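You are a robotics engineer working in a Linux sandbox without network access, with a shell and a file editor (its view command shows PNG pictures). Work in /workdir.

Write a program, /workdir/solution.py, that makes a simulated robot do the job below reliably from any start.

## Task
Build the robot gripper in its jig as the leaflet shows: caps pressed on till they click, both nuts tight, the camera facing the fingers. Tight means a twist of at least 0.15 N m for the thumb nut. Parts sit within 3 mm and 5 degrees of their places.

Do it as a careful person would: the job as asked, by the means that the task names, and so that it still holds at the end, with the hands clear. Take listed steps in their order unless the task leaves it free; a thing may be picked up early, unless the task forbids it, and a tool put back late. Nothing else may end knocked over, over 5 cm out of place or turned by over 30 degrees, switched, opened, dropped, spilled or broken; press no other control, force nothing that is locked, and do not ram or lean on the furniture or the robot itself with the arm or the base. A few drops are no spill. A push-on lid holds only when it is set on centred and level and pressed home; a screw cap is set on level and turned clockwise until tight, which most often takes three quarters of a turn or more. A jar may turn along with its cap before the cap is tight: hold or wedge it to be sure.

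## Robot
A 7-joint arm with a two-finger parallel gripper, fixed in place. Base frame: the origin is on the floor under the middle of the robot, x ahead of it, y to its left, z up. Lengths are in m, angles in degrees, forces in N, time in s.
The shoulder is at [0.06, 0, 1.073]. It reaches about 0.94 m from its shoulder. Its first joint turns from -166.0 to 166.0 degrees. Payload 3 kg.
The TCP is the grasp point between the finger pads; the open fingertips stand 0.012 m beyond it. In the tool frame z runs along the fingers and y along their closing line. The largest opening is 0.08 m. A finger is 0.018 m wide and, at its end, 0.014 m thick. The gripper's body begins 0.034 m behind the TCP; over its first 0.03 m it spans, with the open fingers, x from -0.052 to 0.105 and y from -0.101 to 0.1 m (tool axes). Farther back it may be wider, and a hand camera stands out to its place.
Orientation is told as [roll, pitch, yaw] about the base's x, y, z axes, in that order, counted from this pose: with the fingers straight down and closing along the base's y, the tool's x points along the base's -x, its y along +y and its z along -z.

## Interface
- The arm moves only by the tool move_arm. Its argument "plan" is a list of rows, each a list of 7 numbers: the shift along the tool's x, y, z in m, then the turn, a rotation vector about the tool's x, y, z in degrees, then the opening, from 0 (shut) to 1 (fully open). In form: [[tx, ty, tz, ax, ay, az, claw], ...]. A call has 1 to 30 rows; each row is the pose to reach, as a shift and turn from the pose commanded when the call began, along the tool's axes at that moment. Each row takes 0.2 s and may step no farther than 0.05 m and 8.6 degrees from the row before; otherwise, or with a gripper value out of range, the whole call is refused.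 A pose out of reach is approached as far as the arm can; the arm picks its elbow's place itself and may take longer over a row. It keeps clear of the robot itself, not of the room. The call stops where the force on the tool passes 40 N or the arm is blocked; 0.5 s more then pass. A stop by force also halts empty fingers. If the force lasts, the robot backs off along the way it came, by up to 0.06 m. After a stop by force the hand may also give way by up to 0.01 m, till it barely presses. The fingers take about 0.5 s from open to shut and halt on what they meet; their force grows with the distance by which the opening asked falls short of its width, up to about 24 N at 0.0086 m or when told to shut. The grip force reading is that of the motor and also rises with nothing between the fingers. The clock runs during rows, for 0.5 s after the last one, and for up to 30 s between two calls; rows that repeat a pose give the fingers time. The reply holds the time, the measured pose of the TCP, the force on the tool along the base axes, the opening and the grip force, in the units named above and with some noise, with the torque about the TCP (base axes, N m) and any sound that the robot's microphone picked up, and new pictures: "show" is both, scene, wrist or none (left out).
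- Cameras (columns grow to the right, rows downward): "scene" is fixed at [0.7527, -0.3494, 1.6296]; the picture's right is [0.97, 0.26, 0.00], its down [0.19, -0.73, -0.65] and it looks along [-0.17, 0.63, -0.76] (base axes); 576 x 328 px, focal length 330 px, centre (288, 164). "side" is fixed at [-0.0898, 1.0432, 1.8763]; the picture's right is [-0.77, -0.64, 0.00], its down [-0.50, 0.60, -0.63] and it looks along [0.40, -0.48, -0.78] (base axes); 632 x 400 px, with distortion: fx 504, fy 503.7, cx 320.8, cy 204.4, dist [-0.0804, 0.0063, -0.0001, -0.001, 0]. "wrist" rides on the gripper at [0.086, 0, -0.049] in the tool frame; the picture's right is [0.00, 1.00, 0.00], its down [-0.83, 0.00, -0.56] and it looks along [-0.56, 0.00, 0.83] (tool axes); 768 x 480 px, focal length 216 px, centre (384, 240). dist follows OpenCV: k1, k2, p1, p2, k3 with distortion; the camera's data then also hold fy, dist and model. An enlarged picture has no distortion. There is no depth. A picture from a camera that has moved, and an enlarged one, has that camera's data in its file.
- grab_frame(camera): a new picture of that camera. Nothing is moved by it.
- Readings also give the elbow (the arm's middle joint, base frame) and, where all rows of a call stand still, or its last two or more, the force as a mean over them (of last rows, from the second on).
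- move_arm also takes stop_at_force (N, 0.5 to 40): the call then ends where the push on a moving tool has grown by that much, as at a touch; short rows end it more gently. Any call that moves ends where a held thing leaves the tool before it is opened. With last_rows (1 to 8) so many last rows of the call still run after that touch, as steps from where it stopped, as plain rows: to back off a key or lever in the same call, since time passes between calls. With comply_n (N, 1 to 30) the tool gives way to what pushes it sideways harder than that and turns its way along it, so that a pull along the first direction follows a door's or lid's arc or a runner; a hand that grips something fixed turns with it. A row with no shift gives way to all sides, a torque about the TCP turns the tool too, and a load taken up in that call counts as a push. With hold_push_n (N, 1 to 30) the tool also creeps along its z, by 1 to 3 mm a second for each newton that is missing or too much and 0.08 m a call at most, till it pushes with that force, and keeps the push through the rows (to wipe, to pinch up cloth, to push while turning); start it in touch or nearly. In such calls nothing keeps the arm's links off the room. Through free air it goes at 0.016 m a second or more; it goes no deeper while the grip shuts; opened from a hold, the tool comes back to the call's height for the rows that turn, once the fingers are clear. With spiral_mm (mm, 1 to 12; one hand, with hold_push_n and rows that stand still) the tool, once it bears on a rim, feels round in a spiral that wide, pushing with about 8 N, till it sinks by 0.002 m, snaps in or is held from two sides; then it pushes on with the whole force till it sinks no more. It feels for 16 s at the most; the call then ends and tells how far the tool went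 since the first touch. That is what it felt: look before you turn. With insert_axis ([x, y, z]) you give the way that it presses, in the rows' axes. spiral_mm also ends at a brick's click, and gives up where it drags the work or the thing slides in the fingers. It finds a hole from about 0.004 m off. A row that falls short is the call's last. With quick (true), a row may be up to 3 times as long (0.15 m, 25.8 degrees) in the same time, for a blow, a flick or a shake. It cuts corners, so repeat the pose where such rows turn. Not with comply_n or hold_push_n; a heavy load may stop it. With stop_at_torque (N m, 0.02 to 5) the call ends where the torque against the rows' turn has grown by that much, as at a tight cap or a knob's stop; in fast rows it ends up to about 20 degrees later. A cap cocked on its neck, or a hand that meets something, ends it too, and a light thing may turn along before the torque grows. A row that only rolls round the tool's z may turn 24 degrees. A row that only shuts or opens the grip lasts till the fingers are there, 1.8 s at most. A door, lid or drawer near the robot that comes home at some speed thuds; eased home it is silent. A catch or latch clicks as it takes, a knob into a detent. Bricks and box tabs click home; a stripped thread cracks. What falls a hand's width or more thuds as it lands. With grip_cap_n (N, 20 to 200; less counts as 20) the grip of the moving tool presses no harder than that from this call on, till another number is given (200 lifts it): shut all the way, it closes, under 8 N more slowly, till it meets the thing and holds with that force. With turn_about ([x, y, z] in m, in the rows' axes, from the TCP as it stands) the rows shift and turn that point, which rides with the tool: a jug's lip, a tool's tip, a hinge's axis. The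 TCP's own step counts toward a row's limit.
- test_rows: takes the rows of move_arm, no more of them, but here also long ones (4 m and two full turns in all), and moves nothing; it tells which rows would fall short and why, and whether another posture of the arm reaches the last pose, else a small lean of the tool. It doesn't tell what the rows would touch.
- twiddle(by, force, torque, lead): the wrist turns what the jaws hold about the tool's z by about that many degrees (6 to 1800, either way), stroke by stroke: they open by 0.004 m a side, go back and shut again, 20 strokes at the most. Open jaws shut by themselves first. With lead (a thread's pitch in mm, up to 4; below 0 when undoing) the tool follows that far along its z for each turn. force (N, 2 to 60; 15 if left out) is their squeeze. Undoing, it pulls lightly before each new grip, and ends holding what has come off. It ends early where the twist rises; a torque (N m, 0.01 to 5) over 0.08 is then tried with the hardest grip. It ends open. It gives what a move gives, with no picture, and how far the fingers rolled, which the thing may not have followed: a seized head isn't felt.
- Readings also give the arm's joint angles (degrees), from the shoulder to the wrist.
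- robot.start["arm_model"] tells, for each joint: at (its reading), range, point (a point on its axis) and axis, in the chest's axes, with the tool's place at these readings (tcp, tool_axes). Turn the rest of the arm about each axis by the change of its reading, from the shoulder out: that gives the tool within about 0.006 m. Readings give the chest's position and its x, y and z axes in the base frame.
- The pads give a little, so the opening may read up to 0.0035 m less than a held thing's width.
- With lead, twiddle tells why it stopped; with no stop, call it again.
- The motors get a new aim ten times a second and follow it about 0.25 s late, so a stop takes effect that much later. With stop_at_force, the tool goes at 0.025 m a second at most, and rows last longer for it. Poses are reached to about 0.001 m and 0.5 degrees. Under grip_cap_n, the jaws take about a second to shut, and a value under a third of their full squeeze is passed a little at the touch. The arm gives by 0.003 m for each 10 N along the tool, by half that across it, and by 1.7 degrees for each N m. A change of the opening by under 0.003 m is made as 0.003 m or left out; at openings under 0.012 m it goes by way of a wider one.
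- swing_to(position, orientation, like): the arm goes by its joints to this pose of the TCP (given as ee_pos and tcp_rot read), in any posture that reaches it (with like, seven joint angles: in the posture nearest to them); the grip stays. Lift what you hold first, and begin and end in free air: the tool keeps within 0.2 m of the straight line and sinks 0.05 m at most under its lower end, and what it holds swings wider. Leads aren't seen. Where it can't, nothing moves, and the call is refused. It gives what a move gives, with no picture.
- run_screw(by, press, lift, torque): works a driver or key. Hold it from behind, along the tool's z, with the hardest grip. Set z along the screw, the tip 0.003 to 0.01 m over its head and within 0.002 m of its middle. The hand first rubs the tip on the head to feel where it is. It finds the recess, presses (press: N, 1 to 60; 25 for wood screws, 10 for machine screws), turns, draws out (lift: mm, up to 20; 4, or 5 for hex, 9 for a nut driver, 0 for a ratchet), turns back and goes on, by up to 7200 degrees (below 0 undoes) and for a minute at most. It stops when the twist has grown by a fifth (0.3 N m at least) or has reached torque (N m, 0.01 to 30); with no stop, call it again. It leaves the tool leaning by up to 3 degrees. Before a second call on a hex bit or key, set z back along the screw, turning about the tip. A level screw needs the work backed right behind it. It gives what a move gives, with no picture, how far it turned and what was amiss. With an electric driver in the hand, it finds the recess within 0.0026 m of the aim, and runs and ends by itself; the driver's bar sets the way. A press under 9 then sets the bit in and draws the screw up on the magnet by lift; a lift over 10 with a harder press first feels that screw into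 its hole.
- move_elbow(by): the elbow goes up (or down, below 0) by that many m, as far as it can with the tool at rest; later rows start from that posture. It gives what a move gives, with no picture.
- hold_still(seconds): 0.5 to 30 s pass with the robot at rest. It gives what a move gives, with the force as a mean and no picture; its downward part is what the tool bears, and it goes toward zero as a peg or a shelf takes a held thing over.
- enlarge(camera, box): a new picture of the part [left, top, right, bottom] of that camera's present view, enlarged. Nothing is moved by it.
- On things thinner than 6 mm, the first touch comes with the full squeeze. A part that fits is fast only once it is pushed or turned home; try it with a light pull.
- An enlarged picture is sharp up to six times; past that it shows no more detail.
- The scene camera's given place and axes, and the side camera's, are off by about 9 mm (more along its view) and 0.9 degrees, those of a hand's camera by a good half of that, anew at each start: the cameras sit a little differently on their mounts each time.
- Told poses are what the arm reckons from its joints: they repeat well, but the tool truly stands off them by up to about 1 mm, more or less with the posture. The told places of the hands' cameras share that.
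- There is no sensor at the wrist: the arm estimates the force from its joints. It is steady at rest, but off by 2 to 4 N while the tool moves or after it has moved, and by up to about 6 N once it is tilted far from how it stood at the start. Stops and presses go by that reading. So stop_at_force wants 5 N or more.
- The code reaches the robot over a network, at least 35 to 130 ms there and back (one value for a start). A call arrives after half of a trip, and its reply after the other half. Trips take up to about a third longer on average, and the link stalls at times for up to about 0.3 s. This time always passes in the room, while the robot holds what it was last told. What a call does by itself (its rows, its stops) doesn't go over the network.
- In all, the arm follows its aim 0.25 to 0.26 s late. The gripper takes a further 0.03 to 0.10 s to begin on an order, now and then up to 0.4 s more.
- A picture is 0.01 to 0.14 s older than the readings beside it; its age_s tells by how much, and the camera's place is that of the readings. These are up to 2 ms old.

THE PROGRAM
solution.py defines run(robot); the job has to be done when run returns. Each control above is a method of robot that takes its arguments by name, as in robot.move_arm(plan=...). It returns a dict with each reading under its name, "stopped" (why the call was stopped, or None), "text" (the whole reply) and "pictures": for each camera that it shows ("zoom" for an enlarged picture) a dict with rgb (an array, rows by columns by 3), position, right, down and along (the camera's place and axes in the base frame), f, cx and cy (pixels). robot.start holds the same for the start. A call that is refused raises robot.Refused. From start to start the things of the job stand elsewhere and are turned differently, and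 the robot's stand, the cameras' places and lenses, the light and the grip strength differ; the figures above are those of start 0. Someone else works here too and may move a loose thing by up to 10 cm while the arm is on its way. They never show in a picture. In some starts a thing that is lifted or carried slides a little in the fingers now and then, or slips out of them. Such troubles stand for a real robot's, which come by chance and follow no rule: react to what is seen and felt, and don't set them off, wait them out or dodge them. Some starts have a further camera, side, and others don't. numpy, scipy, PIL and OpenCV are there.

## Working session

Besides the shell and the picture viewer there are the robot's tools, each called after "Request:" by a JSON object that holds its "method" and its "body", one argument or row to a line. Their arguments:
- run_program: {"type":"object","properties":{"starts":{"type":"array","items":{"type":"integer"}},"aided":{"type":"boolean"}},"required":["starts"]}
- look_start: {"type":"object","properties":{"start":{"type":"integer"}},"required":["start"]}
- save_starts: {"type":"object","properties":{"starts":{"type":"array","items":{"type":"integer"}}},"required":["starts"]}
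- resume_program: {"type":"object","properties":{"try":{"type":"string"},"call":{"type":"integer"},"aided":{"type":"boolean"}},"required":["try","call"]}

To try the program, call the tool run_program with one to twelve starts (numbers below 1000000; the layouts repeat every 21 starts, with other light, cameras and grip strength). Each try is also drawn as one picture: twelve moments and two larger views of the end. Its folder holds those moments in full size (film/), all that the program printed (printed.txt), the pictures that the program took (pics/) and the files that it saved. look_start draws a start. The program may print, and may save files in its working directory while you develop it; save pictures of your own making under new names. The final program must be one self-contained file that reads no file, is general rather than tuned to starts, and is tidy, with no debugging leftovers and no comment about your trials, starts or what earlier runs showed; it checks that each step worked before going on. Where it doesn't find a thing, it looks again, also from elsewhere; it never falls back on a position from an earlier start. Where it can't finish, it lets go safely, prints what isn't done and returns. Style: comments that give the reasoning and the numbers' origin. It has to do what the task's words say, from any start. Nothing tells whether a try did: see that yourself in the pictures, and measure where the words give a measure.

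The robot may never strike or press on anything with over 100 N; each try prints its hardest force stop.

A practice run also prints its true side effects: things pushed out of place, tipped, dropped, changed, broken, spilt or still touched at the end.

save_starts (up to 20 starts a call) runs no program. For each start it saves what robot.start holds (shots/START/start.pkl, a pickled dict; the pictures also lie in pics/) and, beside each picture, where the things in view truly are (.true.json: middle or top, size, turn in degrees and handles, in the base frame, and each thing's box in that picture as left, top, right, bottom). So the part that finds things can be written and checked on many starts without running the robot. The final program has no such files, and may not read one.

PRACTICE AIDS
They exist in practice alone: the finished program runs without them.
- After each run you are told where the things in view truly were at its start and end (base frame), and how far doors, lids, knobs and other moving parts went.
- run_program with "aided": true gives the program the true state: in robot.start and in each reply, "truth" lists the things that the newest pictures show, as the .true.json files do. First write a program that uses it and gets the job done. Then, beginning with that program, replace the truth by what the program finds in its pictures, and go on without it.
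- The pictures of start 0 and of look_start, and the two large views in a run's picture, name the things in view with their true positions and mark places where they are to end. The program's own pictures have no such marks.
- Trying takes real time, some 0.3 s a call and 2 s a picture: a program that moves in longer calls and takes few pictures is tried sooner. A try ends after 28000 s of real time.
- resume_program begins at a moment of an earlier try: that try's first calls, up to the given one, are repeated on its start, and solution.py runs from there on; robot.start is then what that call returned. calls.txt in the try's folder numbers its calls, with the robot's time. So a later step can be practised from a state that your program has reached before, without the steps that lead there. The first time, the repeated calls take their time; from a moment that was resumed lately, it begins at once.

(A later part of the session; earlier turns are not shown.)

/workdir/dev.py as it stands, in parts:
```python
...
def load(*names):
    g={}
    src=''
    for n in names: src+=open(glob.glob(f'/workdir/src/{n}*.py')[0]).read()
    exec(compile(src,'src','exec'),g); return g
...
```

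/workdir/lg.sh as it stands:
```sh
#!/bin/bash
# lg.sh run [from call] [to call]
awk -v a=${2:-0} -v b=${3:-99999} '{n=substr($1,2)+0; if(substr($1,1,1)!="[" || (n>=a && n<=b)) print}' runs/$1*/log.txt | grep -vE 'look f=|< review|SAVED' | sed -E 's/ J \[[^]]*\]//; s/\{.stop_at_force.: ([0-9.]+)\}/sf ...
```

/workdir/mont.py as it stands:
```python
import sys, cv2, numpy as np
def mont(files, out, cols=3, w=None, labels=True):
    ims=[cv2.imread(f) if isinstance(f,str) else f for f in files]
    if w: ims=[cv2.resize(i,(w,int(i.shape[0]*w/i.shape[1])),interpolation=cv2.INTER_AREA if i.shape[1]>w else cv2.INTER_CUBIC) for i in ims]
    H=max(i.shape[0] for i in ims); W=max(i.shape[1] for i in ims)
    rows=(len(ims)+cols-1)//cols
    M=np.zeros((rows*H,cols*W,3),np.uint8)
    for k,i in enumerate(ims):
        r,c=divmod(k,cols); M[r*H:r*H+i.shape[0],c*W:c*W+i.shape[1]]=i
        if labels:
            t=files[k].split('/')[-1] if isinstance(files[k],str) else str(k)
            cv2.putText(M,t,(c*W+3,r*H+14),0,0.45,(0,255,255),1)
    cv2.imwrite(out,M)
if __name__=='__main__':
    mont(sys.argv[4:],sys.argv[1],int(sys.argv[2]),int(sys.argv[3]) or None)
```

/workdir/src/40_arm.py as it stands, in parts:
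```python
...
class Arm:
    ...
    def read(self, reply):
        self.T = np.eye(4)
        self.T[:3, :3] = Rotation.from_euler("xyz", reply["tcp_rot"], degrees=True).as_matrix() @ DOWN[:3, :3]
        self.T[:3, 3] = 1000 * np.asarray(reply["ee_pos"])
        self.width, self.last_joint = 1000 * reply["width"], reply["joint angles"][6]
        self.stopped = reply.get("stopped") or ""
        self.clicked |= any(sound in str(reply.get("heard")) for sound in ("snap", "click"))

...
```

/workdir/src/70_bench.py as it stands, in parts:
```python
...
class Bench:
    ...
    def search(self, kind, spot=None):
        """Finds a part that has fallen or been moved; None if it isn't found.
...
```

```bash
cd /workdir && W=170 ./lg.sh 036_start46 540 | grep -aE '\] [<>] |DROP' | grep -avE 'measure|< refit|next_part|confirm' | cut -c1-170 | head -90
```

```text
[545 2200] < close_on nut 1.00 [258.2 77.3 -0.3 45.2 0. ] grasp(hold (0, 0, 8.8) w21.6 tool [ 0. 0. 16.4 60. ] lean 0 open 31.6 cost 0.0 turn 70) -> True
[545 2200] < pick nut 1.00 [257.9 78.3 -0.2 45.7 0.2] -> True
[545 2200] > insert left nut
[549 2220] < look_at_held . . -> .
[552 2230] < lower left nut [-41.3 -21.6 79.2 69.4 0.1] 5.40 False -> False
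[555 2235] < look_at_held . . -> .
[558 2249] < lower left nut [-41.2 -21.5 79.3 69.4 0.1] 5.40 True -> True
[558 2249] > tighten [-41.2 -21.5 79.3 69.4 0.1] 31.60
[569 2971] < tighten [-41.2 -21.5 79.3 69.4 0.1] 31.60 -> True
[570 2972] < insert left nut -> True
[571 2973] < check left nut -> True
[571 2973] < do left nut -> None
[571 2973] > do camera
[571 2973] > pick camera 0.72 [-362.1 -75.2 0. -163. 0. ]
[578 2985] < close_on camera 1.00 [-361.1 -74.9 -1.6 -162.7 0. ] grasp(hold (0, 0, 24) w29.9 tool [ 0. 0. 28.8 90. ] lean 0 open 39.9 cost 1.1 turn 0) -> True
[578 2985] < pick camera 0.72 [-362.1 -75.2 0. -163. 0. ] -> True
[578 2985] > insert camera
[578 2985] DROP camera row 3 of 22
[580 2988] < insert LOST
[580 2988] > recover
[581 2990] > search camera [-361.5 -74.3 40.1]
[584 2998] > inspect camera [-341.5 -130.8 8. ]
[590 3018] < find_pose camera -> (0.92, [-340.2 -130.5 34.2 -161. 179.8])
[590 3018] < inspect camera [-341.5 -130.8 8. ] -> camera 1.00 [-340.2 -130.5 34.2 -161. 179.8]
[590 3018] < search camera [-361.5 -74.3 40.1] -> camera 1.00 [-340.2 -130.5 34.2 -161. 179.8]
[590 3018] < recover -> None
[590 3018] > pick camera 1.00 [-340.2 -130.5 34.2 -161. 179.8]
[597 3038] < close_on camera 1.00 [-340.9 -130.7 34.7 -161.2 179.6] grasp(hold (0, 0, 24) w29.9 tool [ 0. 2. 16.4 90. ] lean 136 open 37.9 cost 36.6 turn None) -> True
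[597 3038] < pick camera 1.00 [-340.2 -130.5 34.2 -161. 179.8] -> True
[597 3038] > put_down
[597 3046] < resting_place camera -> ([-327.9 -132.5 19.5 -174.8 108.6], 37.90, 0.19)
[599 3066] < look_at_held -> .
[603 3075] > search camera [-330. -110. 11.6]
[605 3081] > inspect camera [-330.4 -112.7 8. ]
[611 3101] < find_pose camera -> (0.89, [-328.9 -136.6 6.8 -175. 89.8])
[611 3101] < inspect camera [-330.4 -112.7 8. ] -> camera 1.00 [-328.9 -136.6 6.8 -175. 89.8]
[611 3101] < search camera [-330. -110. 11.6] -> camera 1.00 [-328.9 -136.6 6.8 -175. 89.8]
[611 3101] < put_down -> None
[611 3101] > pick camera 1.00 [-328.9 -136.6 6.8 -175. 89.8]
[618 3120] < close_on camera 1.00 [-329.6 -136.4 7.7 -174.8 90.3] grasp(hold (0, 0, 24) w29.9 tool [ 0. 11.1 26.1 -90. ] lean 45 open 37.9 cost 9.0 turn None) -> True
[618 3120] < pick camera 1.00 [-328.9 -136.6 6.8 -175. 89.8] -> True
[618 3120] > put_down
[618 3120] < resting_place camera -> ([-330. -130.3 0. -174.8 0. ], 39.90, 0.00)
[620 3129] < look_at_held -> .
[623 3135] < put_down -> None
[623 3135] > pick camera 1.00 [-330. -130.3 0. -174.8 0. ]
[626 3140] < pick camera 1.00 [-330. -130.3 0. -174.8 0. ] -> False
[626 3140] > pick camera 1.00 [-330.8 -131.9 -2.2 -175.8 0. ]
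[629 3143] < pick camera 1.00 [-330.8 -131.9 -2.2 -175.8 0. ] -> False
[629 3143] > pick camera 1.00 [-331. -131.9 -1.9 -175.8 0. ]
[632 3146] < pick camera 1.00 [-331. -131.9 -1.9 -175.8 0. ] -> False
[632 3146] > pick camera 1.00 [-331.1 -131.9 -2.2 -175.8 0. ]
[635 3149] < pick camera 1.00 [-331.1 -131.9 -2.2 -175.8 0. ] -> False
[635 3149] > pick camera 1.00 [-330.9 -131.9 -1.9 -175.7 0. ]
[638 3151] < pick camera 1.00 [-330.9 -131.9 -1.9 -175.7 0. ] -> False
[638 3151] > pick camera 1.00 [-330.8 -131.8 -2.1 -175.8 0. ]
[641 3154] < pick camera 1.00 [-330.8 -131.8 -2.1 -175.8 0. ] -> False
[641 3154] > pick camera 1.00 [-330.9 -131.7 -2.4 -175.6 0. ]
[644 3157] < pick camera 1.00 [-330.9 -131.7 -2.4 -175.6 0. ] -> False
[644 3157] > pick camera 1.00 [-330.9 -131.7 -2.2 -175.5 0. ]
[647 3160] < pick camera 1.00 [-330.9 -131.7 -2.2 -175.5 0. ] -> False
[647 3160] > pick camera 1.00 [-330.9 -131.6 -2.4 -175.8 0. ]
[650 3163] < pick camera 1.00 [-330.9 -131.6 -2.4 -175.8 0. ] -> False
[650 3163] > pick camera 1.00 [-331.1 -131.7 -2.3 -175.8 0. ]
[653 3166] < pick camera 1.00 [-331.1 -131.7 -2.3 -175.8 0. ] -> False
[653 3166] > pick camera 1.00 [-330.9 -131.9 -2.2 -175.8 0. ]
[656 3169] < pick camera 1.00 [-330.9 -131.9 -2.2 -175.8 0. ] -> False
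[656 3169] > pick camera 1.00 [-330.8 -131.6 -2.2 -175.8 0. ]
[659 3172] < pick camera 1.00 [-330.8 -131.6 -2.2 -175.8 0. ] -> False
[659 3172] > pick camera 1.00 [-330.9 -131.8 -2.3 -175.6 0. ]
[662 3174] < pick camera 1.00 [-330.9 -131.8 -2.3 -175.6 0. ] -> False
[662 3174] > withdraw
[663 3175] < withdraw -> None
```

```bash
cd /workdir && W=330 ./lg.sh 036_start46 616 633 | cut -c1-330 | grep -av "fit sup"
```

```text
[616 3118] mv 10 sf6 t1878 [ 93.1 577.9 753.3] [ 1.3 44.9 51. ] F [ 0.6 -1.1 0.8] w38.3 g0 
[617 3119] < refit camera 1.00 [-329.7 -136.8 6.7 -174.8 90. ] . . -> camera 1.00 [-329.6 -136.4 7.7 -174.8 90.3]
[618 3120] mv 1 t1879 [ 93.1 577.8 753.2] [ 1.3 44.9 51. ] F [ 0.5 -1. 1. ] w29.5 g25 
[618 3120] OFF [-0.11 -0.57 -0.97] width 29.5
[618 3120] < close_on camera 1.00 [-329.6 -136.4 7.7 -174.8 90.3] grasp(hold (0, 0, 24) w29.9 tool [ 0. 11.1 26.1 -90. ] lean 45 open 37.9 cost 9.0 turn None) -> True
[618 3120] < pick camera 1.00 [-328.9 -136.6 6.8 -175. 89.8] -> True
[618 3120] > put_down
[618 3120] < resting_place camera -> ([-330. -130.3 0. -174.8 0. ], 39.90, 0.00)
[619 3128] mv 22 t1885 [ 74.8 554.9 777. ] [ 0.2 -44.8 49.8] F [ 0.6 -0.1 0.1] w29.5 g25 
[620 3129] HELD camera (0, 0, 24) [-0.26 -0.1 -0.04 0.02 -0.56 0.3 ]
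[620 3129] < look_at_held -> .
[621 3133] mv 13 sf6 t1888 [ 74.1 554.7 759.9] [ -0.3 -44.5 50.4] F [ 0.7 -0.2 1.4] w29.5 g25 
[622 3133] mv 1 t1890 [ 74. 554.9 758.9] [ -0.3 -44.5 50.4] F [ 0.8 -0.3 -0.5] w37.4 g0 
[623 3135] mv 13 sf15 t1893 [ 54. 530.8 790.5] [ -0.3 -44.5 50.4] F [ 0.3 -1. -0.4] w37.4 g0 
[623 3135] < put_down -> None
[623 3135] < next_part camera -> camera 1.00 [-330. -130.3 0. -174.8 0. ]
[623 3135] > pick camera 1.00 [-330. -130.3 0. -174.8 0. ]
[624 3138] mv 22 t1898 [ 67.9 546.3 819. ] [-22.5 1.6 142.9] F [-0.2 -0.1 -0.3] w40.5 g0 {'out of reach, approached as far as the arm can': 'row 18 (row 18: joint 3, 5, 7 at its end (1 is at the shoulder); short by 0.002 m and 4.0 degrees)'}
[625 3139] < refit camera 1.00 [-330. -130.3 0. -174.8 0. ] . . -> camera 1.00 [-330.8 -131.9 -2.2 -175.8 0. ]
[625 3139] < confirm camera 1.00 [-330. -130.3 0. -174.8 0. ] -> camera 1.00 [-330.8 -131.9 -2.2 -175.8 0. ]
[626 3140] mv 22 t1899 [ 66.9 545.2 819.1] [-22.7 1.8 143.7] F [ 0.4 -0.5 -1.3] w40.5 g0 {'out of reach, approached as far as the arm can': 'row 3 (row 3: joint 3, 5, 7 at its end (1 is at the shoulder); short by 0.002 m and 5.0 degrees)'}
[626 3140] < pick camera 1.00 [-330. -130.3 0. -174.8 0. ] -> False
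[626 3140] < next_part camera -> camera 1.00 [-330.8 -131.9 -2.2 -175.8 0. ]
[626 3140] > pick camera 1.00 [-330.8 -131.9 -2.2 -175.8 0. ]
[627 3141] mv 21 t1901 [ 66.5 544.4 819. ] [-22.7 2.5 144.1] F [-0.3 -0.6 -1. ] w40.5 g0 {'out of reach, approached as far as the arm can': 'row 3 (row 3: joint 3, 5, 7 at its end (1 is at the shoulder); short by 0.002 m and 5.0 degrees)'}
[628 3142] < refit camera 1.00 [-330.8 -131.9 -2.2 -175.8 0. ] . . -> camera 1.00 [-331. -131.9 -1.9 -175.8 0. ]
[628 3142] < confirm camera 1.00 [-330.8 -131.9 -2.2 -175.8 0. ] -> camera 1.00 [-331. -131.9 -1.9 -175.8 0. ]
[629 3143] mv 22 t1902 [ 67.5 543.7 818.9] [-22.3 -0.5 136.2] F [-0.6 0.4 0. ] w40.5 g0 {'out of reach, approached as far as the arm can': 'row 4 (row 4: joint 3, 5 at its end (1 is at the shoulder); short by 0.003 m and 4.0 degrees)'}
[629 3143] < pick camera 1.00 [-330.8 -131.9 -2.2 -175.8 0. ] -> False
[629 3143] < next_part camera -> camera 1.00 [-331. -131.9 -1.9 -175.8 0. ]
[629 3143] > pick camera 1.00 [-331. -131.9 -1.9 -175.8 0. ]
[630 3144] mv 22 t1904 [ 68. 544.1 819.1] [-22.1 0.6 138.6] F [-1.1 0. -0.4] w40.5 g0 {'out of reach, approached as far as the arm can': 'row 3 (row 3: joint 3, 5 at its end (1 is at the shoulder); short by 0.002 m and 3.0 degrees)'}
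[631 3145] < refit camera 1.00 [-331. -131.9 -1.9 -175.8 0. ] . . -> camera 1.00 [-331.1 -131.9 -2.2 -175.8 0. ]
[631 3145] < confirm camera 1.00 [-331. -131.9 -1.9 -175.8 0. ] -> camera 1.00 [-331.1 -131.9 -2.2 -175.8 0. ]
[632 3146] mv 22 t1905 [ 68.3 543.1 818.7] [-22.1 2.1 141.5] F [ 0. -0.5 0.6] w40.5 g0 {'out of reach, approached as far as the arm can': 'row 3 (row 3: joint 3, 5, 7 at its end (1 is at the shoulder); short by 0.002 m and 3.0 degrees)'}
[632 3146] < pick camera 1.00 [-331. -131.9 -1.9 -175.8 0. ] -> False
[632 3146] < next_part camera -> camera 1.00 [-331.1 -131.9 -2.2 -175.8 0. ]
[632 3146] > pick camera 1.00 [-331.1 -131.9 -2.2 -175.8 0. ]
[633 3146] mv 21 t1906 [ 67.3 541.9 818. ] [-22.5 3.1 144. ] F [ 0.1 -0.2 0.3] w40.5 g0 {'out of reach, approached as far as the arm can': 'row 3 (row 3: joint 3, 5, 7 at its end (1 is at the shoulder); short by 0.003 m and 4.0 degrees)'}
```

```bash
cd /workdir && W=170 ./lg.sh 036_start43 370 | grep -aE '\] [<>] |DROP|reach' | grep -avE 'measure|< refit|next_part|confirm' | cut -c1-210 | head -60;  echo; W=170 ./lg.sh 036_start47 | grep -aE '\] [<>] |DROP' | grep -avE 'measure|< refit|next_part' | sed -n '/do cap/,$p' | cut -c1-170 | head -50
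```

```text
[374 928] < close_on cap 1.00 [220.5 22.1 6.3 -60.1 87.5] grasp(hold (0, 0, 6) w16 tool [ -2.2 12.5 7.7 -80. ] lean 58 open 24.0 cost 11.2 turn None) -> True
[374 928] < pick cap 1.00 [220.6 22.2 6. -60.1 87.2] -> True
[374 928] > put_down
[374 931] < resting_place cap -> ([ 180.2 -150.8 1.1 -174.9 7.7], 24.00, 5.82)
[377 943] < look_at_held -> .
[380 948] > search cap [ 180. -150. 7.]
[382 951] > inspect cap [ 183.4 -161.1 8. ]
[388 966] < find_pose cap -> (1.00, [ 181.5 -155. 6. -166.3 87.4])
[388 966] < inspect cap [ 183.4 -161.1 8. ] -> cap 1.00 [ 181.5 -155. 6. -166.3 87.4]
[388 966] < search cap [ 180. -150. 7.] -> cap 1.00 [ 181.5 -155. 6. -166.3 87.4]
[388 966] < put_down -> None
[388 966] > pick cap 0.92 [219.9 144.3 0. 45. 0. ]
[390 972] < pick cap 0.92 [219.9 144.3 0. 45. 0. ] -> False
[390 973] < drag_plan cap -> None
[390 973] > pick cap 1.00 [ 181.5 -155. 6. -166.3 87.4]
[396 984] < close_on cap 1.00 [ 181.4 -154.9 6.5 -165.3 88. ] grasp(hold (0, 0, 6) w16 tool [ 6.3 -11. 7.7 -60. ] lean 58 open 24.0 cost 11.7 turn None) -> True
[396 984] < pick cap 1.00 [ 181.5 -155. 6. -166.3 87.4] -> True
[396 984] > put_down
[396 988] < resting_place cap -> ([ 179.7 -150.7 1.1 -54.8 7.7], 20.40, 5.76)
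[398 1000] mv 11 t865 [452.7 217.6 776.9] [-25. 38.9 167.6] F [ 0.9 -0.7 -1. ] w14.8 g44 {'out of reach, approached as far as the arm can': 'row 4 (row 4: joint 2, 7 at i
[399 1007] < resting_place cap -> ([ 269.7 -150.7 1.1 -54.8 7.7], 20.40, 5.76)
[400 1014] mv 15 t873 [461.7 216.9 836.8] [-23. 40.5 170.2] F [-0.2 -0.5 0.2] w14.8 g44 {'out of reach, approached as far as the arm can': 'row 4 (row 4: joint 2, 7 at it
[401 1021] < resting_place cap -> ([ 329.4 -170.6 1.1 -74.8 7.7], 20.40, 5.76)
[402 1027] mv 20 t880 [482.2 204.5 889.2] [-19.3 42.2 170.8] F [ 0.5 -1.3 0.5] w14.8 g44 {'out of reach, approached as far as the arm can': 'row 6 (row 6: joint 2, 7 at i
[403 1033] < resting_place cap -> ([ -30.6 -170.6 1.1 -74.8 7.7], 20.40, 5.76)
[404 1039] mv 22 t888 [450.9 236. 921.3] [-16.6 43.6 172. ] F [ 0.8 -1.2 0.6] w14.8 g44 {'out of reach, approached as far as the arm can': "row 7 (row 7: the arm would me
[405 1040] mv 9 t888 [451. 235.9 921.4] [-16.6 43.5 172. ] F [ 0.9 -1. 0.5] w14.8 g44 {'out of reach, approached as far as the arm can': "row 1 (row 1: the arm would meet
[405 1044] < resting_place cap -> ([-120.3 -150.7 1.1 -54.8 7.7], 20.40, 5.76)
[406 1050] mv 22 t893 [451. 235.9 921.5] [-16.6 43.5 172. ] F [ 0.9 -1.1 0.6] w14.8 g44 {'out of reach, approached as far as the arm can': "row 4 (row 4: the arm would me
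[407 1051] mv 9 t894 [451. 235.9 921.4] [-16.6 43.5 172. ] F [ 0.9 -1.1 0.6] w14.8 g44 {'out of reach, approached as far as the arm can': "row 1 (row 1: the arm would mee
[407 1051] > withdraw
[407 1051] > put_down
[407 1056] < resting_place cap -> ([ 179.7 -150.7 1.1 -54.8 7.7], 20.40, 5.76)
[408 1062] mv 22 t899 [451.4 233.8 921.3] [-15. 44.5 175.1] F [0.7 0.5 0.5] w14.8 g44 {'out of reach, approached as far as the arm can': "row 5 (row 5: the arm would meet
[409 1064] mv 9 t900 [451.5 233.9 922.2] [-15. 44.4 175.1] F [0.7 0.4 0. ] w14.8 g44 {'out of reach, approached as far as the arm can': "row 1 (row 1: the arm would meet 
[409 1067] < resting_place cap -> ([ 269.7 -150.7 1.1 -54.8 7.7], 20.40, 5.76)
[410 1075] mv 22 t905 [463.7 222.8 915.5] [-12.9 45.6 178.4] F [0.1 0.2 0.9] w14.8 g44 {'out of reach, approached as far as the arm can': 'row 6 (row 6: joint 2, 7 at its
[411 1083] < resting_place cap -> ([ 329.4 -170.6 1.1 -74.8 7.7], 20.40, 5.76)
[412 1090] mv 22 t912 [476.7 210.3 968.2] [-11.3 45.8 178. ] F [0.6 0.8 0.5] w14.8 g44 {'out of reach, approached as far as the arm can': 'row 6 (row 6: joint 2, 7 at its
[413 1096] < resting_place cap -> ([ -30.6 -170.6 1.1 -74.8 7.7], 20.40, 5.76)
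[414 1102] mv 22 t919 [ 463.3 224.9 1023.6] [-10.2 46.2 178. ] F [ 1.7 -1.4 -0.4] w14.8 g44 {'out of reach, approached as far as the arm can': "row 5 (row 5: the arm woul
[415 1108] < resting_place cap -> ([-120.3 -150.7 1.1 -54.8 7.7], 20.40, 5.76)
[416 1113] mv 22 t926 [ 462.7 224.4 1083.6] [-10.3 46.2 178. ] F [ 1.6 -0.9 -1.6] w14.8 g44 {'out of reach, approached as far as the arm can': "row 4 (row 4: the arm woul
[421 1147] mv 22 sf6 t948 [460.9 225.9 802.5] [-10.3 46.1 177.4] F [ 1.2 -1.7 0.3] w14.8 g44 {'out of reach, approached as far as the arm can': 'row 21 (row 21: joint 2, 
[422 1149] mv 16 sf6 t948 [460.9 225.6 798.7] [-10.3 46.2 177.5] F [ 1.5 -1. 1.2] w14.8 g44 {'out of reach, approached as far as the arm can': 'row 1 (row 1: joint 2, 7 a
[424 1152] mv 20 t953 [460.4 225.5 969.5] [ -9.9 45.7 177.8] F [ 0.4 -1.2 -1. ] w22.6 g0 {'out of reach, approached as far as the arm can': "row 13 (row 13: the arm would
[424 1152] < withdraw -> None

[530 1316] > do cap of the right gear link
[530 1316] > pick cap 0.96 [ 201.9 -153.1 0. 45.2 0. ]
[533 1322] < confirm cap 0.96 [ 201.9 -153.1 0. 45.2 0. ] -> cap 1.00 [ 201.6 -150.3 0.7 45.2 0. ]
[537 1329] < close_on cap 1.00 [ 201.4 -150.7 2. 45.2 0. ] grasp(hold (0, 0, 6) w16 tool [ 0. 0. 14. 40.] lean 0 open 26.0 cost 0.0 turn 20) -> True
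[537 1329] < pick cap 0.96 [ 201.9 -153.1 0. 45.2 0. ] -> True
[537 1329] > insert cap of the right gear link
[540 1339] < look_at_held . . -> .
[543 1353] < lower cap of the right gear link [53.3 42.2 72.2 69. 0. ] 1.70 False -> False
[546 1360] < look_at_held . . -> .
[550 1394] < lower cap of the right gear link [53.2 42.3 72.1 69.1 0. ] 1.70 True -> False
[553 1402] < look_at_held . . -> .
[557 1431] < lower cap of the right gear link [53.1 41.9 72.4 68.9 0. ] 1.70 True -> False
[560 1435] < look_at_held . . -> .
[564 1458] < lower cap of the right gear link [53.2 42.2 72.5 69.1 0. ] 1.70 True -> False
[565 1461] < insert cap of the right gear link -> False
[565 1461] > put_down
[565 1462] < resting_place cap -> ([180. 50. 0. 45.2 0. ], 26.00, 1.29)
[568 1470] < look_at_held -> .
[571 1476] < put_down -> None
[571 1476] > pick cap 1.00 [180. 50. 0. 45.2 0. ]
[573 1479] < confirm cap 1.00 [180. 50. 0. 45.2 0. ] -> cap 1.00 [180.4 52. 1. 45.2 0. ]
[577 1484] < close_on cap 1.00 [180.4 51.4 2.5 45.2 0. ] grasp(hold (0, 0, 6) w16 tool [ 0. 0. 14. 50.] lean 0 open 26.0 cost 0.0 turn 10) -> True
[577 1484] < pick cap 1.00 [180. 50. 0. 45.2 0. ] -> True
[577 1484] > insert cap of the right gear link
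[579 1491] < look_at_held . . -> .
[582 1502] < lower cap of the right gear link [53.2 42. 72.2 59. 0. ] 1.70 False -> False
[585 1509] < look_at_held . . -> .
[589 1536] < lower cap of the right gear link [53.1 42.8 71.8 59.2 0. ] 1.70 True -> False
[592 1542] < look_at_held . . -> .
[596 1577] < lower cap of the right gear link [52.9 42.1 72.3 59.2 0. ] 1.70 True -> False
[599 1583] < look_at_held . . -> .
[603 1618] < lower cap of the right gear link [53.1 42.3 72.7 59.2 0. ] 1.70 True -> False
[604 1622] < insert cap of the right gear link -> False
[604 1622] > put_down
[604 1623] < resting_place cap -> ([180. 50. 0. 45.2 0. ], 26.00, 1.46)
[606 1633] < look_at_held -> .
[609 1639] < put_down -> None
[609 1639] > pick cap 1.00 [180. 50. 0. 45.2 0. ]
[611 1641] < confirm cap 1.00 [180. 50. 0. 45.2 0. ] -> cap 1.00 [179.3 52.1 0.9 45.2 0. ]
[615 1648] < close_on cap 1.00 [179.1 51.4 2.2 45.2 0. ] grasp(hold (0, 0, 6) w16 tool [ 0. 0. 14. 50.] lean 0 open 26.0 cost 0.0 turn 10) -> True
[615 1648] < pick cap 1.00 [180. 50. 0. 45.2 0. ] -> True
[615 1648] > insert cap of the right gear link
[617 1656] < look_at_held . . -> .
[620 1669] < lower cap of the right gear link [52.7 42.2 71.9 59.4 0. ] 1.70 False -> False
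[623 1677] < look_at_held . . -> .
[627 1726] < lower cap of the right gear link [52.9 42.3 71.9 59.3 0. ] 1.70 True -> False
[630 1734] < look_at_held . . -> .
[634 1757] < lower cap of the right gear link [52.7 42.9 72.2 59.8 0. ] 1.70 True -> False
[637 1766] < look_at_held . . -> .
[641 1808] < lower cap of the right gear link [53.2 43.4 71.7 59.5 0. ] 1.70 True -> False
```

```bash
cd /workdir && W=230 ./lg.sh 036_start47 530 552 | cut -c1-230 | grep -av TEXT; R=runs/036_start47; python mont.py v/a.png 2 768 $R/o533_refit.jpg $R/o536_refit.jpg $R/o540_look_at_held.jpg $R/o540_measure.jpg
```

```text
[530 1315] < measure . . -> .
[530 1315] fit sup 0.89 share 0.82 n 1362 x [-0.45 1.13 2.47 -0.04 -0.17 -0.01 -0.32 -0.07 0.1 0. 0. 0. 0. 0. 0. -0.78 -0.09 -0.88 -0.3 0.55 -0.39 -0.73 0.08 -0.92 0.09 0.31 -0.35 0.35 -1.52 0.54] err [0.07 0.08 0.1 0.05 0.06 0.05
[530 1316] SITS blue finger True [0.37 0.16 0.15] yaw -0.2 tilt 0.2
[530 1316] < check left finger -> True
[530 1316] fit sup 0.91 share 0.84 n 378 x [ 0.38 -0.15 0.15 -0.02 -0.18 -0.18] err [0.09 0.04 0.18 0.26 0.17 0.05]
[530 1316] < do left finger -> None
[530 1316] loose camera 0.82 [-329.2 125.3 0. 104.1 0. ]; cap 0.96 [ 201.9 -153.1 0. 45.2 0. ]; cap 0.94 [399.4 -66.9 0. 45.2 0. ]; pad 0.87 [ 266.7 -42.2 0. -114.1 0. ]; nut 0.84 [221.6 -68.9 0. 45.2 0. ]; cap 0.95 [316.9 -11.5 0
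[530 1316] > do cap of the right gear link
[530 1316] < next_part cap of the right gear link -> cap 0.96 [ 201.9 -153.1 0. 45.2 0. ]
[530 1316] > pick cap 0.96 [ 201.9 -153.1 0. 45.2 0. ]
[531 1320] mv 22 t1134 [582.9 129.6 823.4] [ 0. -0.4 55.4] F [1.6 2. 0.9] w25.8 g0 
[532 1321] mv 7 t1136 [582.2 97.7 824.3] [-0.1 0.4 40.2] F [2.5 1.8 0.5] w25.8 g0 
[533 1322] < refit cap 0.96 [ 201.9 -153.1 0. 45.2 0. ] . . -> cap 1.00 [ 201.6 -150.3 0.7 45.2 0. ]
[533 1322] fit sup 1.00 share 0.88 n 183 x [1.74 2.16 0.72 0. 0. 0. ] err [0.18 0.15 0.35 0. 0. 0. ]
[533 1322] fit sup 1.00 share 0.88 n 183 x [-0.32 -0.26 0.64 0. 0. 0. ] err [0.18 0.15 0.35 0. 0. 0. ]
[533 1322] < confirm cap 0.96 [ 201.9 -153.1 0. 45.2 0. ] -> cap 1.00 [ 201.6 -150.3 0.7 45.2 0. ]
[534 1324] mv 10 t1139 [583.7 100.7 771.7] [-0.3 -0.1 40.2] F [ 1.3 0.8 -0.2] w25.8 g0 
[535 1326] mv 9 sf6 t1141 [583.7 100.1 749.1] [ 0. -0.2 39.8] F [ 1.7 1. -0.1] w25.8 g0 
[536 1328] < refit cap 1.00 [ 201.6 -150.3 0.7 45.2 0. ] . . -> cap 1.00 [ 201.4 -150.7 2. 45.2 0. ]
[536 1328] fit sup 1.00 share 0.94 n 185 x [-0.43 -0.17 1.27 0. 0. 0. ] err [0.17 0.14 0.14 0. 0. 0. ]
[537 1329] mv 1 t1143 [583.7 100.1 749.2] [ 0. -0.2 39.8] F [ 1.7 1.1 -0.1] w14.9 g45 
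[537 1329] OFF [ 0.45 0.32 -1.4 ] width 14.9
[537 1329] < close_on cap 1.00 [ 201.4 -150.7 2. 45.2 0. ] grasp(hold (0, 0, 6) w16 tool [ 0. 0. 14. 40.] lean 0 open 26.0 cost 0.0 turn 20) -> True
[537 1329] < pick cap 0.96 [ 201.9 -153.1 0. 45.2 0. ] -> True
[537 1329] > insert cap of the right gear link
[538 1336] mv 22 t1148 [616.7 341.1 845.7] [ 0.3 -0.1 64.7] F [2.4 0.7 0. ] w14.9 g45 
[539 1338] mv 4 t1149 [615.6 341. 844.4] [ 0. 0.2 64.7] F [2.7 1.9 0.2] w14.9 g45 
[540 1339] HELD cap (0, 0, 6) [-0.11 0. -0.08 -0.01 -0.12 0. ]
[540 1339] < look_at_held . . -> .
[540 1339] fit sup 1.00 share 0.71 n 69 x [-0.11 0. -0.08 -0.01 -0.12 0. ] err [0.26 0.07 0.18 0.63 0.82 0. ]
[540 1339] < measure . . -> .
[540 1339] fit sup 0.45 share 0.43 n 405 x [ 0.05 1.22 -0.61 0.01 -0.02 -0.05 -0.18 -0.17 0.4 0. 0. 0. 0. 0. 0. -0.1 -0.17 -0.95 0. 0. 0. -0.43 -1.77 -0.79 -0.03 -0.05 0.03 -0.33 -0.33 0.73] err [0.09 0.1 0.19 0.07 0.08 0.05]
[541 1342] mv 6 sf6 t1151 [615.9 341.9 835.3] [-0.2 0. 63.9] F [2.6 1.6 1.2] w14.9 g45 
[542 1346] mv 5 sf6 t1153 [616.3 341.7 828.6] [-0.2 0. 63.9] F [1.3 1.9 0.9] w14.9 g45 
[543 1353] mv 9 sf8 t1155 [616.4 341.9 824.4] [ 0.3 0.3 63.9] F [2.7 2.5 2.7] w14.9 g45 STOP stopped in row 8: force 
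[543 1353] < lower cap of the right gear link [53.3 42.2 72.2 69. 0. ] 1.70 False -> False
[544 1357] mv 4 sf15 t1157 [615.8 340.4 832.2] [ 0. -0.2 63.4] F [ 1.5 1.7 -0.7] w14.9 g45 
[545 1359] mv 5 t1158 [615.6 341. 844.6] [ 0. 0.5 64.9] F [ 1.5 0.3 -1.8] w14.9 g45 
[546 1360] HELD cap (0, 0, 6) [ 0.81 0.01 -0.53 -0.07 3.64 0. ]
[546 1360] < look_at_held . . -> .
[546 1360] fit sup 1.00 share 0.81 n 77 x [ 0.81 0.01 -0.53 -0.07 3.64 0. ] err [0.42 0.09 0.28 0.92 0.84 0. ]
[546 1360] < measure . . -> .
[546 1360] fit sup 0.48 share 0.44 n 424 x [-0.06 1.31 -0.66 -0.01 -0. -0.01 -0.18 -0. 0.52 0. 0. 0. 0. 0. 0. 0.01 -0.21 -0.88 0. 0. 0. -0.47 -1.64 -0.97 0.02 -0.14 -0.27 -0.01 -0.13 0.82] err [0.09 0.1 0.18 0.07 0.07 0.05]
[547 1363] mv 6 sf6 t1160 [616.5 342.1 834.5] [-0.1 -3.6 63.9] F [1.8 2.2 0.1] w14.9 g45 
[548 1366] mv 5 sf6 t1162 [616.5 342.4 828.6] [-0.1 -3.6 63.9] F [2.3 1.5 0.1] w14.9 g45 
[549 1372] mv 9 sf8 t1164 [616.5 342.3 824.5] [-0.1 -3.6 63.9] F [2.8 0.5 0.8] w14.9 g45 STOP stopped in row 9: force 
[550 1394] mv 3 {'hold_push_n': 8, 'spiral_mm': 3} t1170 [615.2 341.3 824.5] [-0.5 -4.2 63.5] F [3.2 3.6 1.6] w14.9 g46 STOP stopped in row 3: it sank and bears again, or is held from two sides {'the tool went since the first touc
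[550 1394] < lower cap of the right gear link [53.2 42.3 72.1 69.1 0. ] 1.70 True -> False
[551 1398] mv 4 sf15 t1172 [616.3 342.1 831.7] [ 0.2 -3.6 63.9] F [ 2. 1.5 -0.3] w14.9 g45 
[552 1401] mv 5 t1174 [615.4 341.1 844. ] [-0.2 -3.3 64.9] F [ 2. 1.2 -0.5] w14.9 g46 
```

View /workdir/v/a.png

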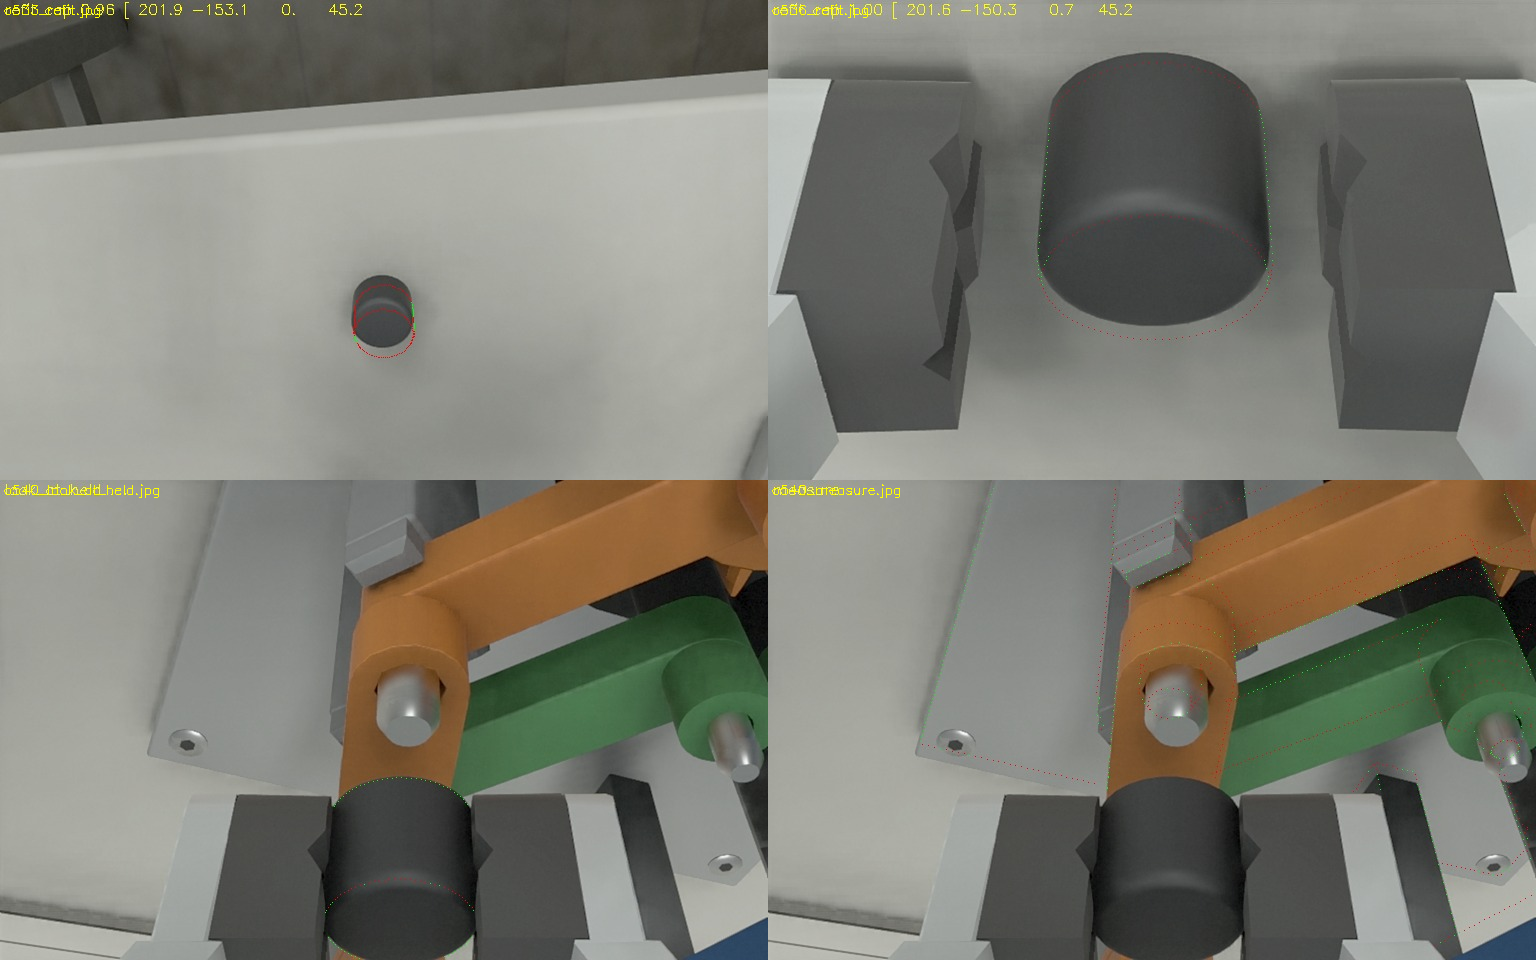

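```bash
cd /workdir && grep -a "move_arm" runs/036_start47/log.txt | sed -E 's/^\[([0-9]+) [0-9]+\].* t[0-9]+ (\[[^]]*\]) (\[[^]]*\]).*J (\[[^]]*\]).*/\1 \2 \3 \4/' | awk '$1<560 && NR%14==0' | cut -c1-110; grep -aA1 "< measure" runs/036_start47/log.txt | grep -a "fit sup" | cut -c1-100 | head -24; python - <<'EOF'
import pickle
s=pickle.load(open('/workdir/shots/0/start.pkl','rb')); print(s['arm_model'])
EOF
```

```text
24 [ 475.5  474.2 1074.7] [-0.1  8.2 44.9] [ 11  26  46  90 -18  81  15]
49 [488.1 346.5 869. ] [  -0.1   -0.1 -165.8] [ -26   44   67  123  -55   52 -120]
69 [410.8 299.4 801.7] [  0.    0.  100.8] [-15  29  48 140 -50  28 -25]
90 [342.5 399.6 792. ] [-0.2  0.  50.1] [-69 -37 130 134  56  34 -34]
108 [526.6 317.3 796. ] [ 0.2 -1.4 44.8] [-91 -49 126 119  61  44 -50]
126 [401.2 304.  827.6] [  0.2   0.  -23.3] [-59 -48 108 140  70  49  18]
146 [540.4 316.6 828.7] [ 0.4 -0.3  4.4] [-86 -54 116 117  64  54 -10]
164 [560.8 338.6 863.3] [ 0.1  0.4 75. ] [-91 -47 120 112  52  54 -73]
183 [599.  541.9 832.6] [ 0.2  0.1 56.2] [-106  -70  127   63   54   69  -31]
202 [579.7 366.7 856.5] [ -0.2   0.2 104.6] [-96 -49 125 105  50  54 -99]
220 [564.3 380.4 855.8] [  0.    0.1 154.8] [ -99  -44  131  106   43   50 -144]
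238 [695.7 373.5 922.8] [ -0.2  -0.3 122.2] [-115  -56  127   75   45   70 -112]
260 [729.7 270.3 770.6] [ 0.1  0.2 -8.3] [-119  -75  121   76   66   65    2]
280 [625.4 360.8 887.7] [-0.8  0.5 58.3] [-98 -56 118  95  54  64 -55]
301 [626.  360.8 887.9] [-0.6  0.  58.4] [-98 -56 118  95  54  64 -55]
321 [641.7 384.7 889.7] [   0.1    0.  -171.7] [-112  -48  136   89   37   58 -175]
341 [642.2 384.5 890.4] [ 0.3  0.  78.3] [-103  -57  121   88   52   66  -72]
361 [640.5 383.  889.6] [  0.2   0.  -31.3] [-98 -66 110  88  64  73  34]
381 [627.1 361.5 862.9] [-0.2  0.  58.4] [-100  -58  119   95   57   63  -56]
402 [627.2 361.2 836.7] [-0.1  0.4 58.3] [-100  -61  120   94   59   62  -57]
423 [627.2 360.4 812.8] [-0.1 -0.1 58.7] [-101  -64  122   94   62   60  -58]
444 [628.1 361.2 813.5] [ 0.   0.5 56.9] [-101  -64  122   93   61   61  -56]
465 [628.5 361.8 833.3] [ 0.1  0.1 57.9] [-100  -62  120   94   60   62  -57]
486 [627.6 360.5 840.3] [-0.1  0.5 58.3] [-100  -62  119   94   59   63  -57]
506 [627.7 359.2 845.6] [ 0.3  0.2 57.9] [-99 -62 118  94  60  64 -57]
525 [583.8 442.2 834.6] [  -0.1    0.9 -156.9] [-104  -52  137   93   42   52 -186]
543 [616.4 341.9 824.4] [ 0.3  0.3 63.9] [-99 -60 120  99  60  60 -65]
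559 [616.8 341.7 844.6] [ 0.1 -3.3 64.6] [-98 -57 120 101  62  58 -68]
[59 156]       fit sup 0.85 share 0.73 n 355 x [-0.16  0.04 -0.8   0.01 -0.03  0.  ] err [0.08 0.08 
[66 170]       fit sup 0.74 share 0.74 n 516 x [ 0.22 -0.14 -0.75 -0.04 -0.09  0.  ] err [0.07 0.07 
[105 266]       fit sup 0.82 share 0.74 n 805 x [ 0.39  1.59  2.25 -0.07 -0.1   0.11 -0.01  0.22  0.
[113 284]       fit sup 0.88 share 0.80 n 761 x [ 0.51  1.26  2.41 -0.07 -0.08 -0.06 -0.25 -0.06  0.
[141 357]       fit sup 0.91 share 0.90 n 793 x [ 0.06  1.5   2.61  0.01 -0.05  0.02  0.11  0.14 -0.
[148 375]       fit sup 0.88 share 0.84 n 934 x [ 0.26  1.54  2.73  0.01 -0.08  0.01  0.13 -0.05  0.
[157 399]       fit sup 0.85 share 0.78 n 1229 x [ 0.11  1.53  2.49 -0.02 -0.08 -0.01  0.09  0.02  0
[165 423]       fit sup 0.80 share 0.75 n 1445 x [ 0.16  1.17  2.56 -0.06 -0.05  0.06 -0.51  0.4   0
[174 446]       fit sup 0.76 share 0.69 n 1149 x [ 0.29  1.76  2.37  0.06  0.01  0.24 -0.32  0.23  0
[182 470]       fit sup 0.86 share 0.76 n 1147 x [ 0.14  1.62  2.55  0.03 -0.09  0.2  -0.23  0.44 -0
[204 520]       fit sup 0.86 share 0.79 n 1031 x [ 0.06  1.71  2.34  0.03 -0.15 -0.01 -0.34  0.39  0
[212 539]       fit sup 0.86 share 0.76 n 1507 x [-0.01  1.81  2.62  0.01 -0.14 -0.04 -0.17  0.23  0
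[221 567]       fit sup 0.83 share 0.73 n 1695 x [ 0.01  1.39  2.19  0.04 -0.07  0.01 -0.64  0.09  0
[229 592]       fit sup 0.84 share 0.77 n 1296 x [-0.07  1.3   2.45  0.02 -0.06  0.02 -0.74  0.17  0
[265 676]       fit sup 0.83 share 0.79 n 1411 x [-0.16  1.75  2.59 -0.05 -0.08  0.05 -0.48  0.28  0
[272 692]       fit sup 0.68 share 0.66 n 858 x [-0.32  1.89  2.38  0.05 -0.08 -0.03 -0.33  0.3   0.
[287 726]       fit sup 0.84 share 0.77 n 1255 x [-0.01  1.73  2.35 -0.04 -0.14  0.01 -0.44  0.31  0
[294 740]       fit sup 0.43 share 0.42 n 437 x [-0.03  0.77 -0.21 -0.   -0.01  0.03 -0.42  0.32 -0.
[309 773]       fit sup 0.81 share 0.76 n 1236 x [-0.05  1.89  2.31 -0.02 -0.13 -0.01 -0.37  0.26  0
[316 789]       fit sup 0.50 share 0.48 n 516 x [-0.    1.09  0.09 -0.02 -0.04  0.03 -0.5  -0.09 -0.
[331 824]       fit sup 0.65 share 0.58 n 941 x [-0.02  1.83  2.4   0.   -0.16  0.   -0.1  -0.23  0.
[338 845]       fit sup 0.47 share 0.45 n 458 x [-0.15  1.06  0.56 -0.   -0.02 -0.01 -0.19 -0.29  0.
[353 883]       fit sup 0.73 share 0.65 n 1078 x [ 0.02  1.96  2.54 -0.04 -0.12  0.03 -0.5   0.26  0
[360 901]       fit sup 0.44 share 0.41 n 424 x [-0.26  0.93 -0.28  0.03  0.02 -0.01 -0.07  0.03 -0.
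{'at': [59.52, -26.52, 36.26, 149.0, 18.99, 54.48, 81.58], 'range': [[-164.0, 164.0], [-99.0, 99.0], [-164.0, 164.0], [6.0, 174.0], [-164.0, 164.0], [-33.0, 179.0], [-209.0, 119.0]], 'point': [[0.06, 0.0, 0.0], [0.06, 0.0, 0.0], [-0.0116, -0.1216, 0.2828], [-0.0234, -0.0455, 0.3125], [0.0029, 0.3123, 0.1526], [0.0029, 0.3123, 0.1526], [0.0159, 0.3992, 0.0455]], 'axis': [[0.0, 0.0, 1.0], [-0.8618, 0.5072, 0.0], [-0.2265, -0.3847, 0.8948], [-0.9634, -0.047, -0.264], [0.1201, 0.8045, -0.5816], [-0.989, 0.1482, 0.0008], [-0.0009, -0.0008, -1.0]], 'slides': [False, False, False, False, False, False, False], 'tcp': [0.0158, 0.3991, -0.0545], 'tool_axes': [[-1.0, 0.0019, 0.0009], [0.0019, 1.0, -0.0008], [-0.0009, -0.0008, -1.0]]}
```

```bash
cd /workdir && cat > t41.py <<'EOF'
import re,glob,sys,numpy as np
np.set_printoptions(suppress=True,linewidth=200,precision=1)
rows=[]
for f in sorted(glob.glob('runs/03[046]_*/log.txt')):
    J=None; out=[]; L=open(f,errors='replace').read().splitlines(); Js=[]
    for i,l in enumerate(L):
        m=re.search(r' J \[([^]]*)\]',l)
        if m: J=np.array(m[1].split(),float); Js.append(J)
        if '< measure' in l:
            m=re.search(r'sup (\S+) .* x \[([^]]*)\]',L[i+1]); x=np.array(m[2].split()[:3],float); out.append([float(m[1]),*x,*J])
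    if not out: continue
    o=np.array(out); rows.append(o)
    print(f[5:-8].ljust(12),'n',len(o),'minsup %.2f low %d'%(o[:,0].min(),(o[:,0]<.6).sum()),'max|x|',np.abs(o[:,1:4]).max(0),'J2',o[:,5].min(),o[:,5].max(),'J3',o[:,6].min(),o[:,6].max(),'cal J3',np.array([j[2] for j in Js[4:8]]))
EOF
python t41.py
```

```text
030_start1   n 39 minsup 0.62 low 0 max|x| [0.6 0.6 0.9] J2 20.0 61.0 J3 10.0 64.0 cal J3 [-4. 10. 26. 40.]
030_start10  n 38 minsup 0.64 low 0 max|x| [0.8 0.6 0.8] J2 20.0 63.0 J3 6.0 70.0 cal J3 [10. 24. 39. 53.]
030_start11  n 39 minsup 0.68 low 0 max|x| [0.5 0.4 0.8] J2 20.0 55.0 J3 0.0 58.0 cal J3 [-4.  9. 25. 38.]
030_start12  n 38 minsup 0.66 low 0 max|x| [0.6 0.7 0.6] J2 27.0 56.0 J3 -2.0 39.0 cal J3 [-26. -10.   5.  18.]
030_start13  n 39 minsup 0.65 low 0 max|x| [0.5 0.7 0.8] J2 20.0 59.0 J3 7.0 69.0 cal J3 [ 7. 22. 37. 51.]
030_start14  n 35 minsup 0.65 low 0 max|x| [0.7 1.3 1. ] J2 -59.0 -36.0 J3 109.0 146.0 cal J3 [ 8. 22. 36. 50.]
030_start2   n 44 minsup 0.54 low 4 max|x| [0.6 0.7 0.8] J2 20.0 51.0 J3 6.0 52.0 cal J3 [-20.  -4.  12.  26.]
030_start5   n 39 minsup 0.49 low 1 max|x| [0.9 0.8 1.8] J2 -66.0 31.0 J3 18.0 140.0 cal J3 [-25.  -8.   7.  21.]
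030_start6   n 38 minsup 0.70 low 0 max|x| [0.6 0.8 1.2] J2 20.0 56.0 J3 2.0 69.0 cal J3 [-4. 10. 26. 41.]
030_start7   n 39 minsup 0.56 low 2 max|x| [0.7 0.5 1. ] J2 -63.0 -24.0 J3 106.0 148.0 cal J3 [ 2. 15. 31. 44.]
030_start9   n 28 minsup 0.74 low 0 max|x| [0.6 0.5 0.6] J2 13.0 31.0 J3 6.0 61.0 cal J3 [-12.   0.  13.  20.]
034_start23  n 39 minsup 0.68 low 0 max|x| [0.5 0.5 0.6] J2 20.0 63.0 J3 4.0 77.0 cal J3 [-10.   6.  23.  36.]
034_start26  n 40 minsup 0.57 low 1 max|x| [0.4 0.6 1.1] J2 20.0 62.0 J3 2.0 60.0 cal J3 [ 4. 18. 34. 47.]
034_start27  n 39 minsup 0.61 low 0 max|x| [0.4 0.8 1.1] J2 19.0 62.0 J3 -4.0 73.0 cal J3 [ 9. 24. 38. 53.]
034_start28  n 39 minsup 0.62 low 0 max|x| [0.5 0.7 1. ] J2 -56.0 -23.0 J3 106.0 146.0 cal J3 [12. 26. 42. 55.]
034_start31  n 39 minsup 0.64 low 0 max|x| [0.5 0.4 0.8] J2 20.0 57.0 J3 -4.0 63.0 cal J3 [-9.  6. 21. 36.]
034_start32  n 38 minsup 0.63 low 0 max|x| [0.6 0.8 0.8] J2 20.0 50.0 J3 -2.0 51.0 cal J3 [-24.  -7.   8.  22.]
034_start33  n 39 minsup 0.63 low 0 max|x| [0.7 0.6 0.8] J2 27.0 56.0 J3 3.0 45.0 cal J3 [-13.   2.  19.  32.]
034_start34  n 39 minsup 0.60 low 0 max|x| [0.5 0.5 0.7] J2 20.0 58.0 J3 -1.0 68.0 cal J3 [ 0. 16. 31. 46.]
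034_start36  n 39 minsup 0.63 low 0 max|x| [0.4 0.6 0.8] J2 20.0 49.0 J3 -29.0 49.0 cal J3 [-2. 11. 27. 42.]
034_start37  n 40 minsup 0.67 low 0 max|x| [0.6 0.8 0.8] J2 13.0 61.0 J3 -4.0 79.0 cal J3 [-19.  -5.   9.  24.]
036_start42  n 39 minsup 0.64 low 0 max|x| [0.9 0.7 1.2] J2 20.0 64.0 J3 -2.0 56.0 cal J3 [-28. -13.   4.  16.]
036_start43  n 18 minsup 0.73 low 0 max|x| [0.8 0.7 1.1] J2 -64.0 40.0 J3 37.0 138.0 cal J3 [-1. 13. 28. 43.]
036_start44  n 41 minsup 0.68 low 0 max|x| [0.9 1.  0.9] J2 20.0 68.0 J3 3.0 66.0 cal J3 [-17.  -1.  14.  28.]
036_start45  n 38 minsup 0.58 low 1 max|x| [0.4 0.7 0.9] J2 20.0 68.0 J3 2.0 64.0 cal J3 [ 4. 18. 34. 48.]
036_start46  n 38 minsup 0.70 low 0 max|x| [1.1 1.2 1. ] J2 -66.0 -32.0 J3 106.0 136.0 cal J3 [-3.  9. 25. 38.]
036_start47  n 104 minsup 0.42 low 74 max|x| [0.5 2.1 2.9] J2 -62.0 38.0 J3 39.0 136.0 cal J3 [-3. 12. 28. 42.]
036_start49  n 39 minsup 0.64 low 0 max|x| [0.5 0.6 0.9] J2 13.0 55.0 J3 0.0 73.0 cal J3 [12. 28. -1. 39.]
036_start50  n 4 minsup 0.81 low 0 max|x| [0.6 0.2 0.9] J2 -80.0 -67.0 J3 96.0 105.0 cal J3 [14. 29. 44. 58.]
036_start51  n 34 minsup 0.65 low 0 max|x| [0.5 0.8 1.3] J2 -77.0 24.0 J3 -10.0 130.0 cal J3 [-16.  -6.   6.  17.]
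```

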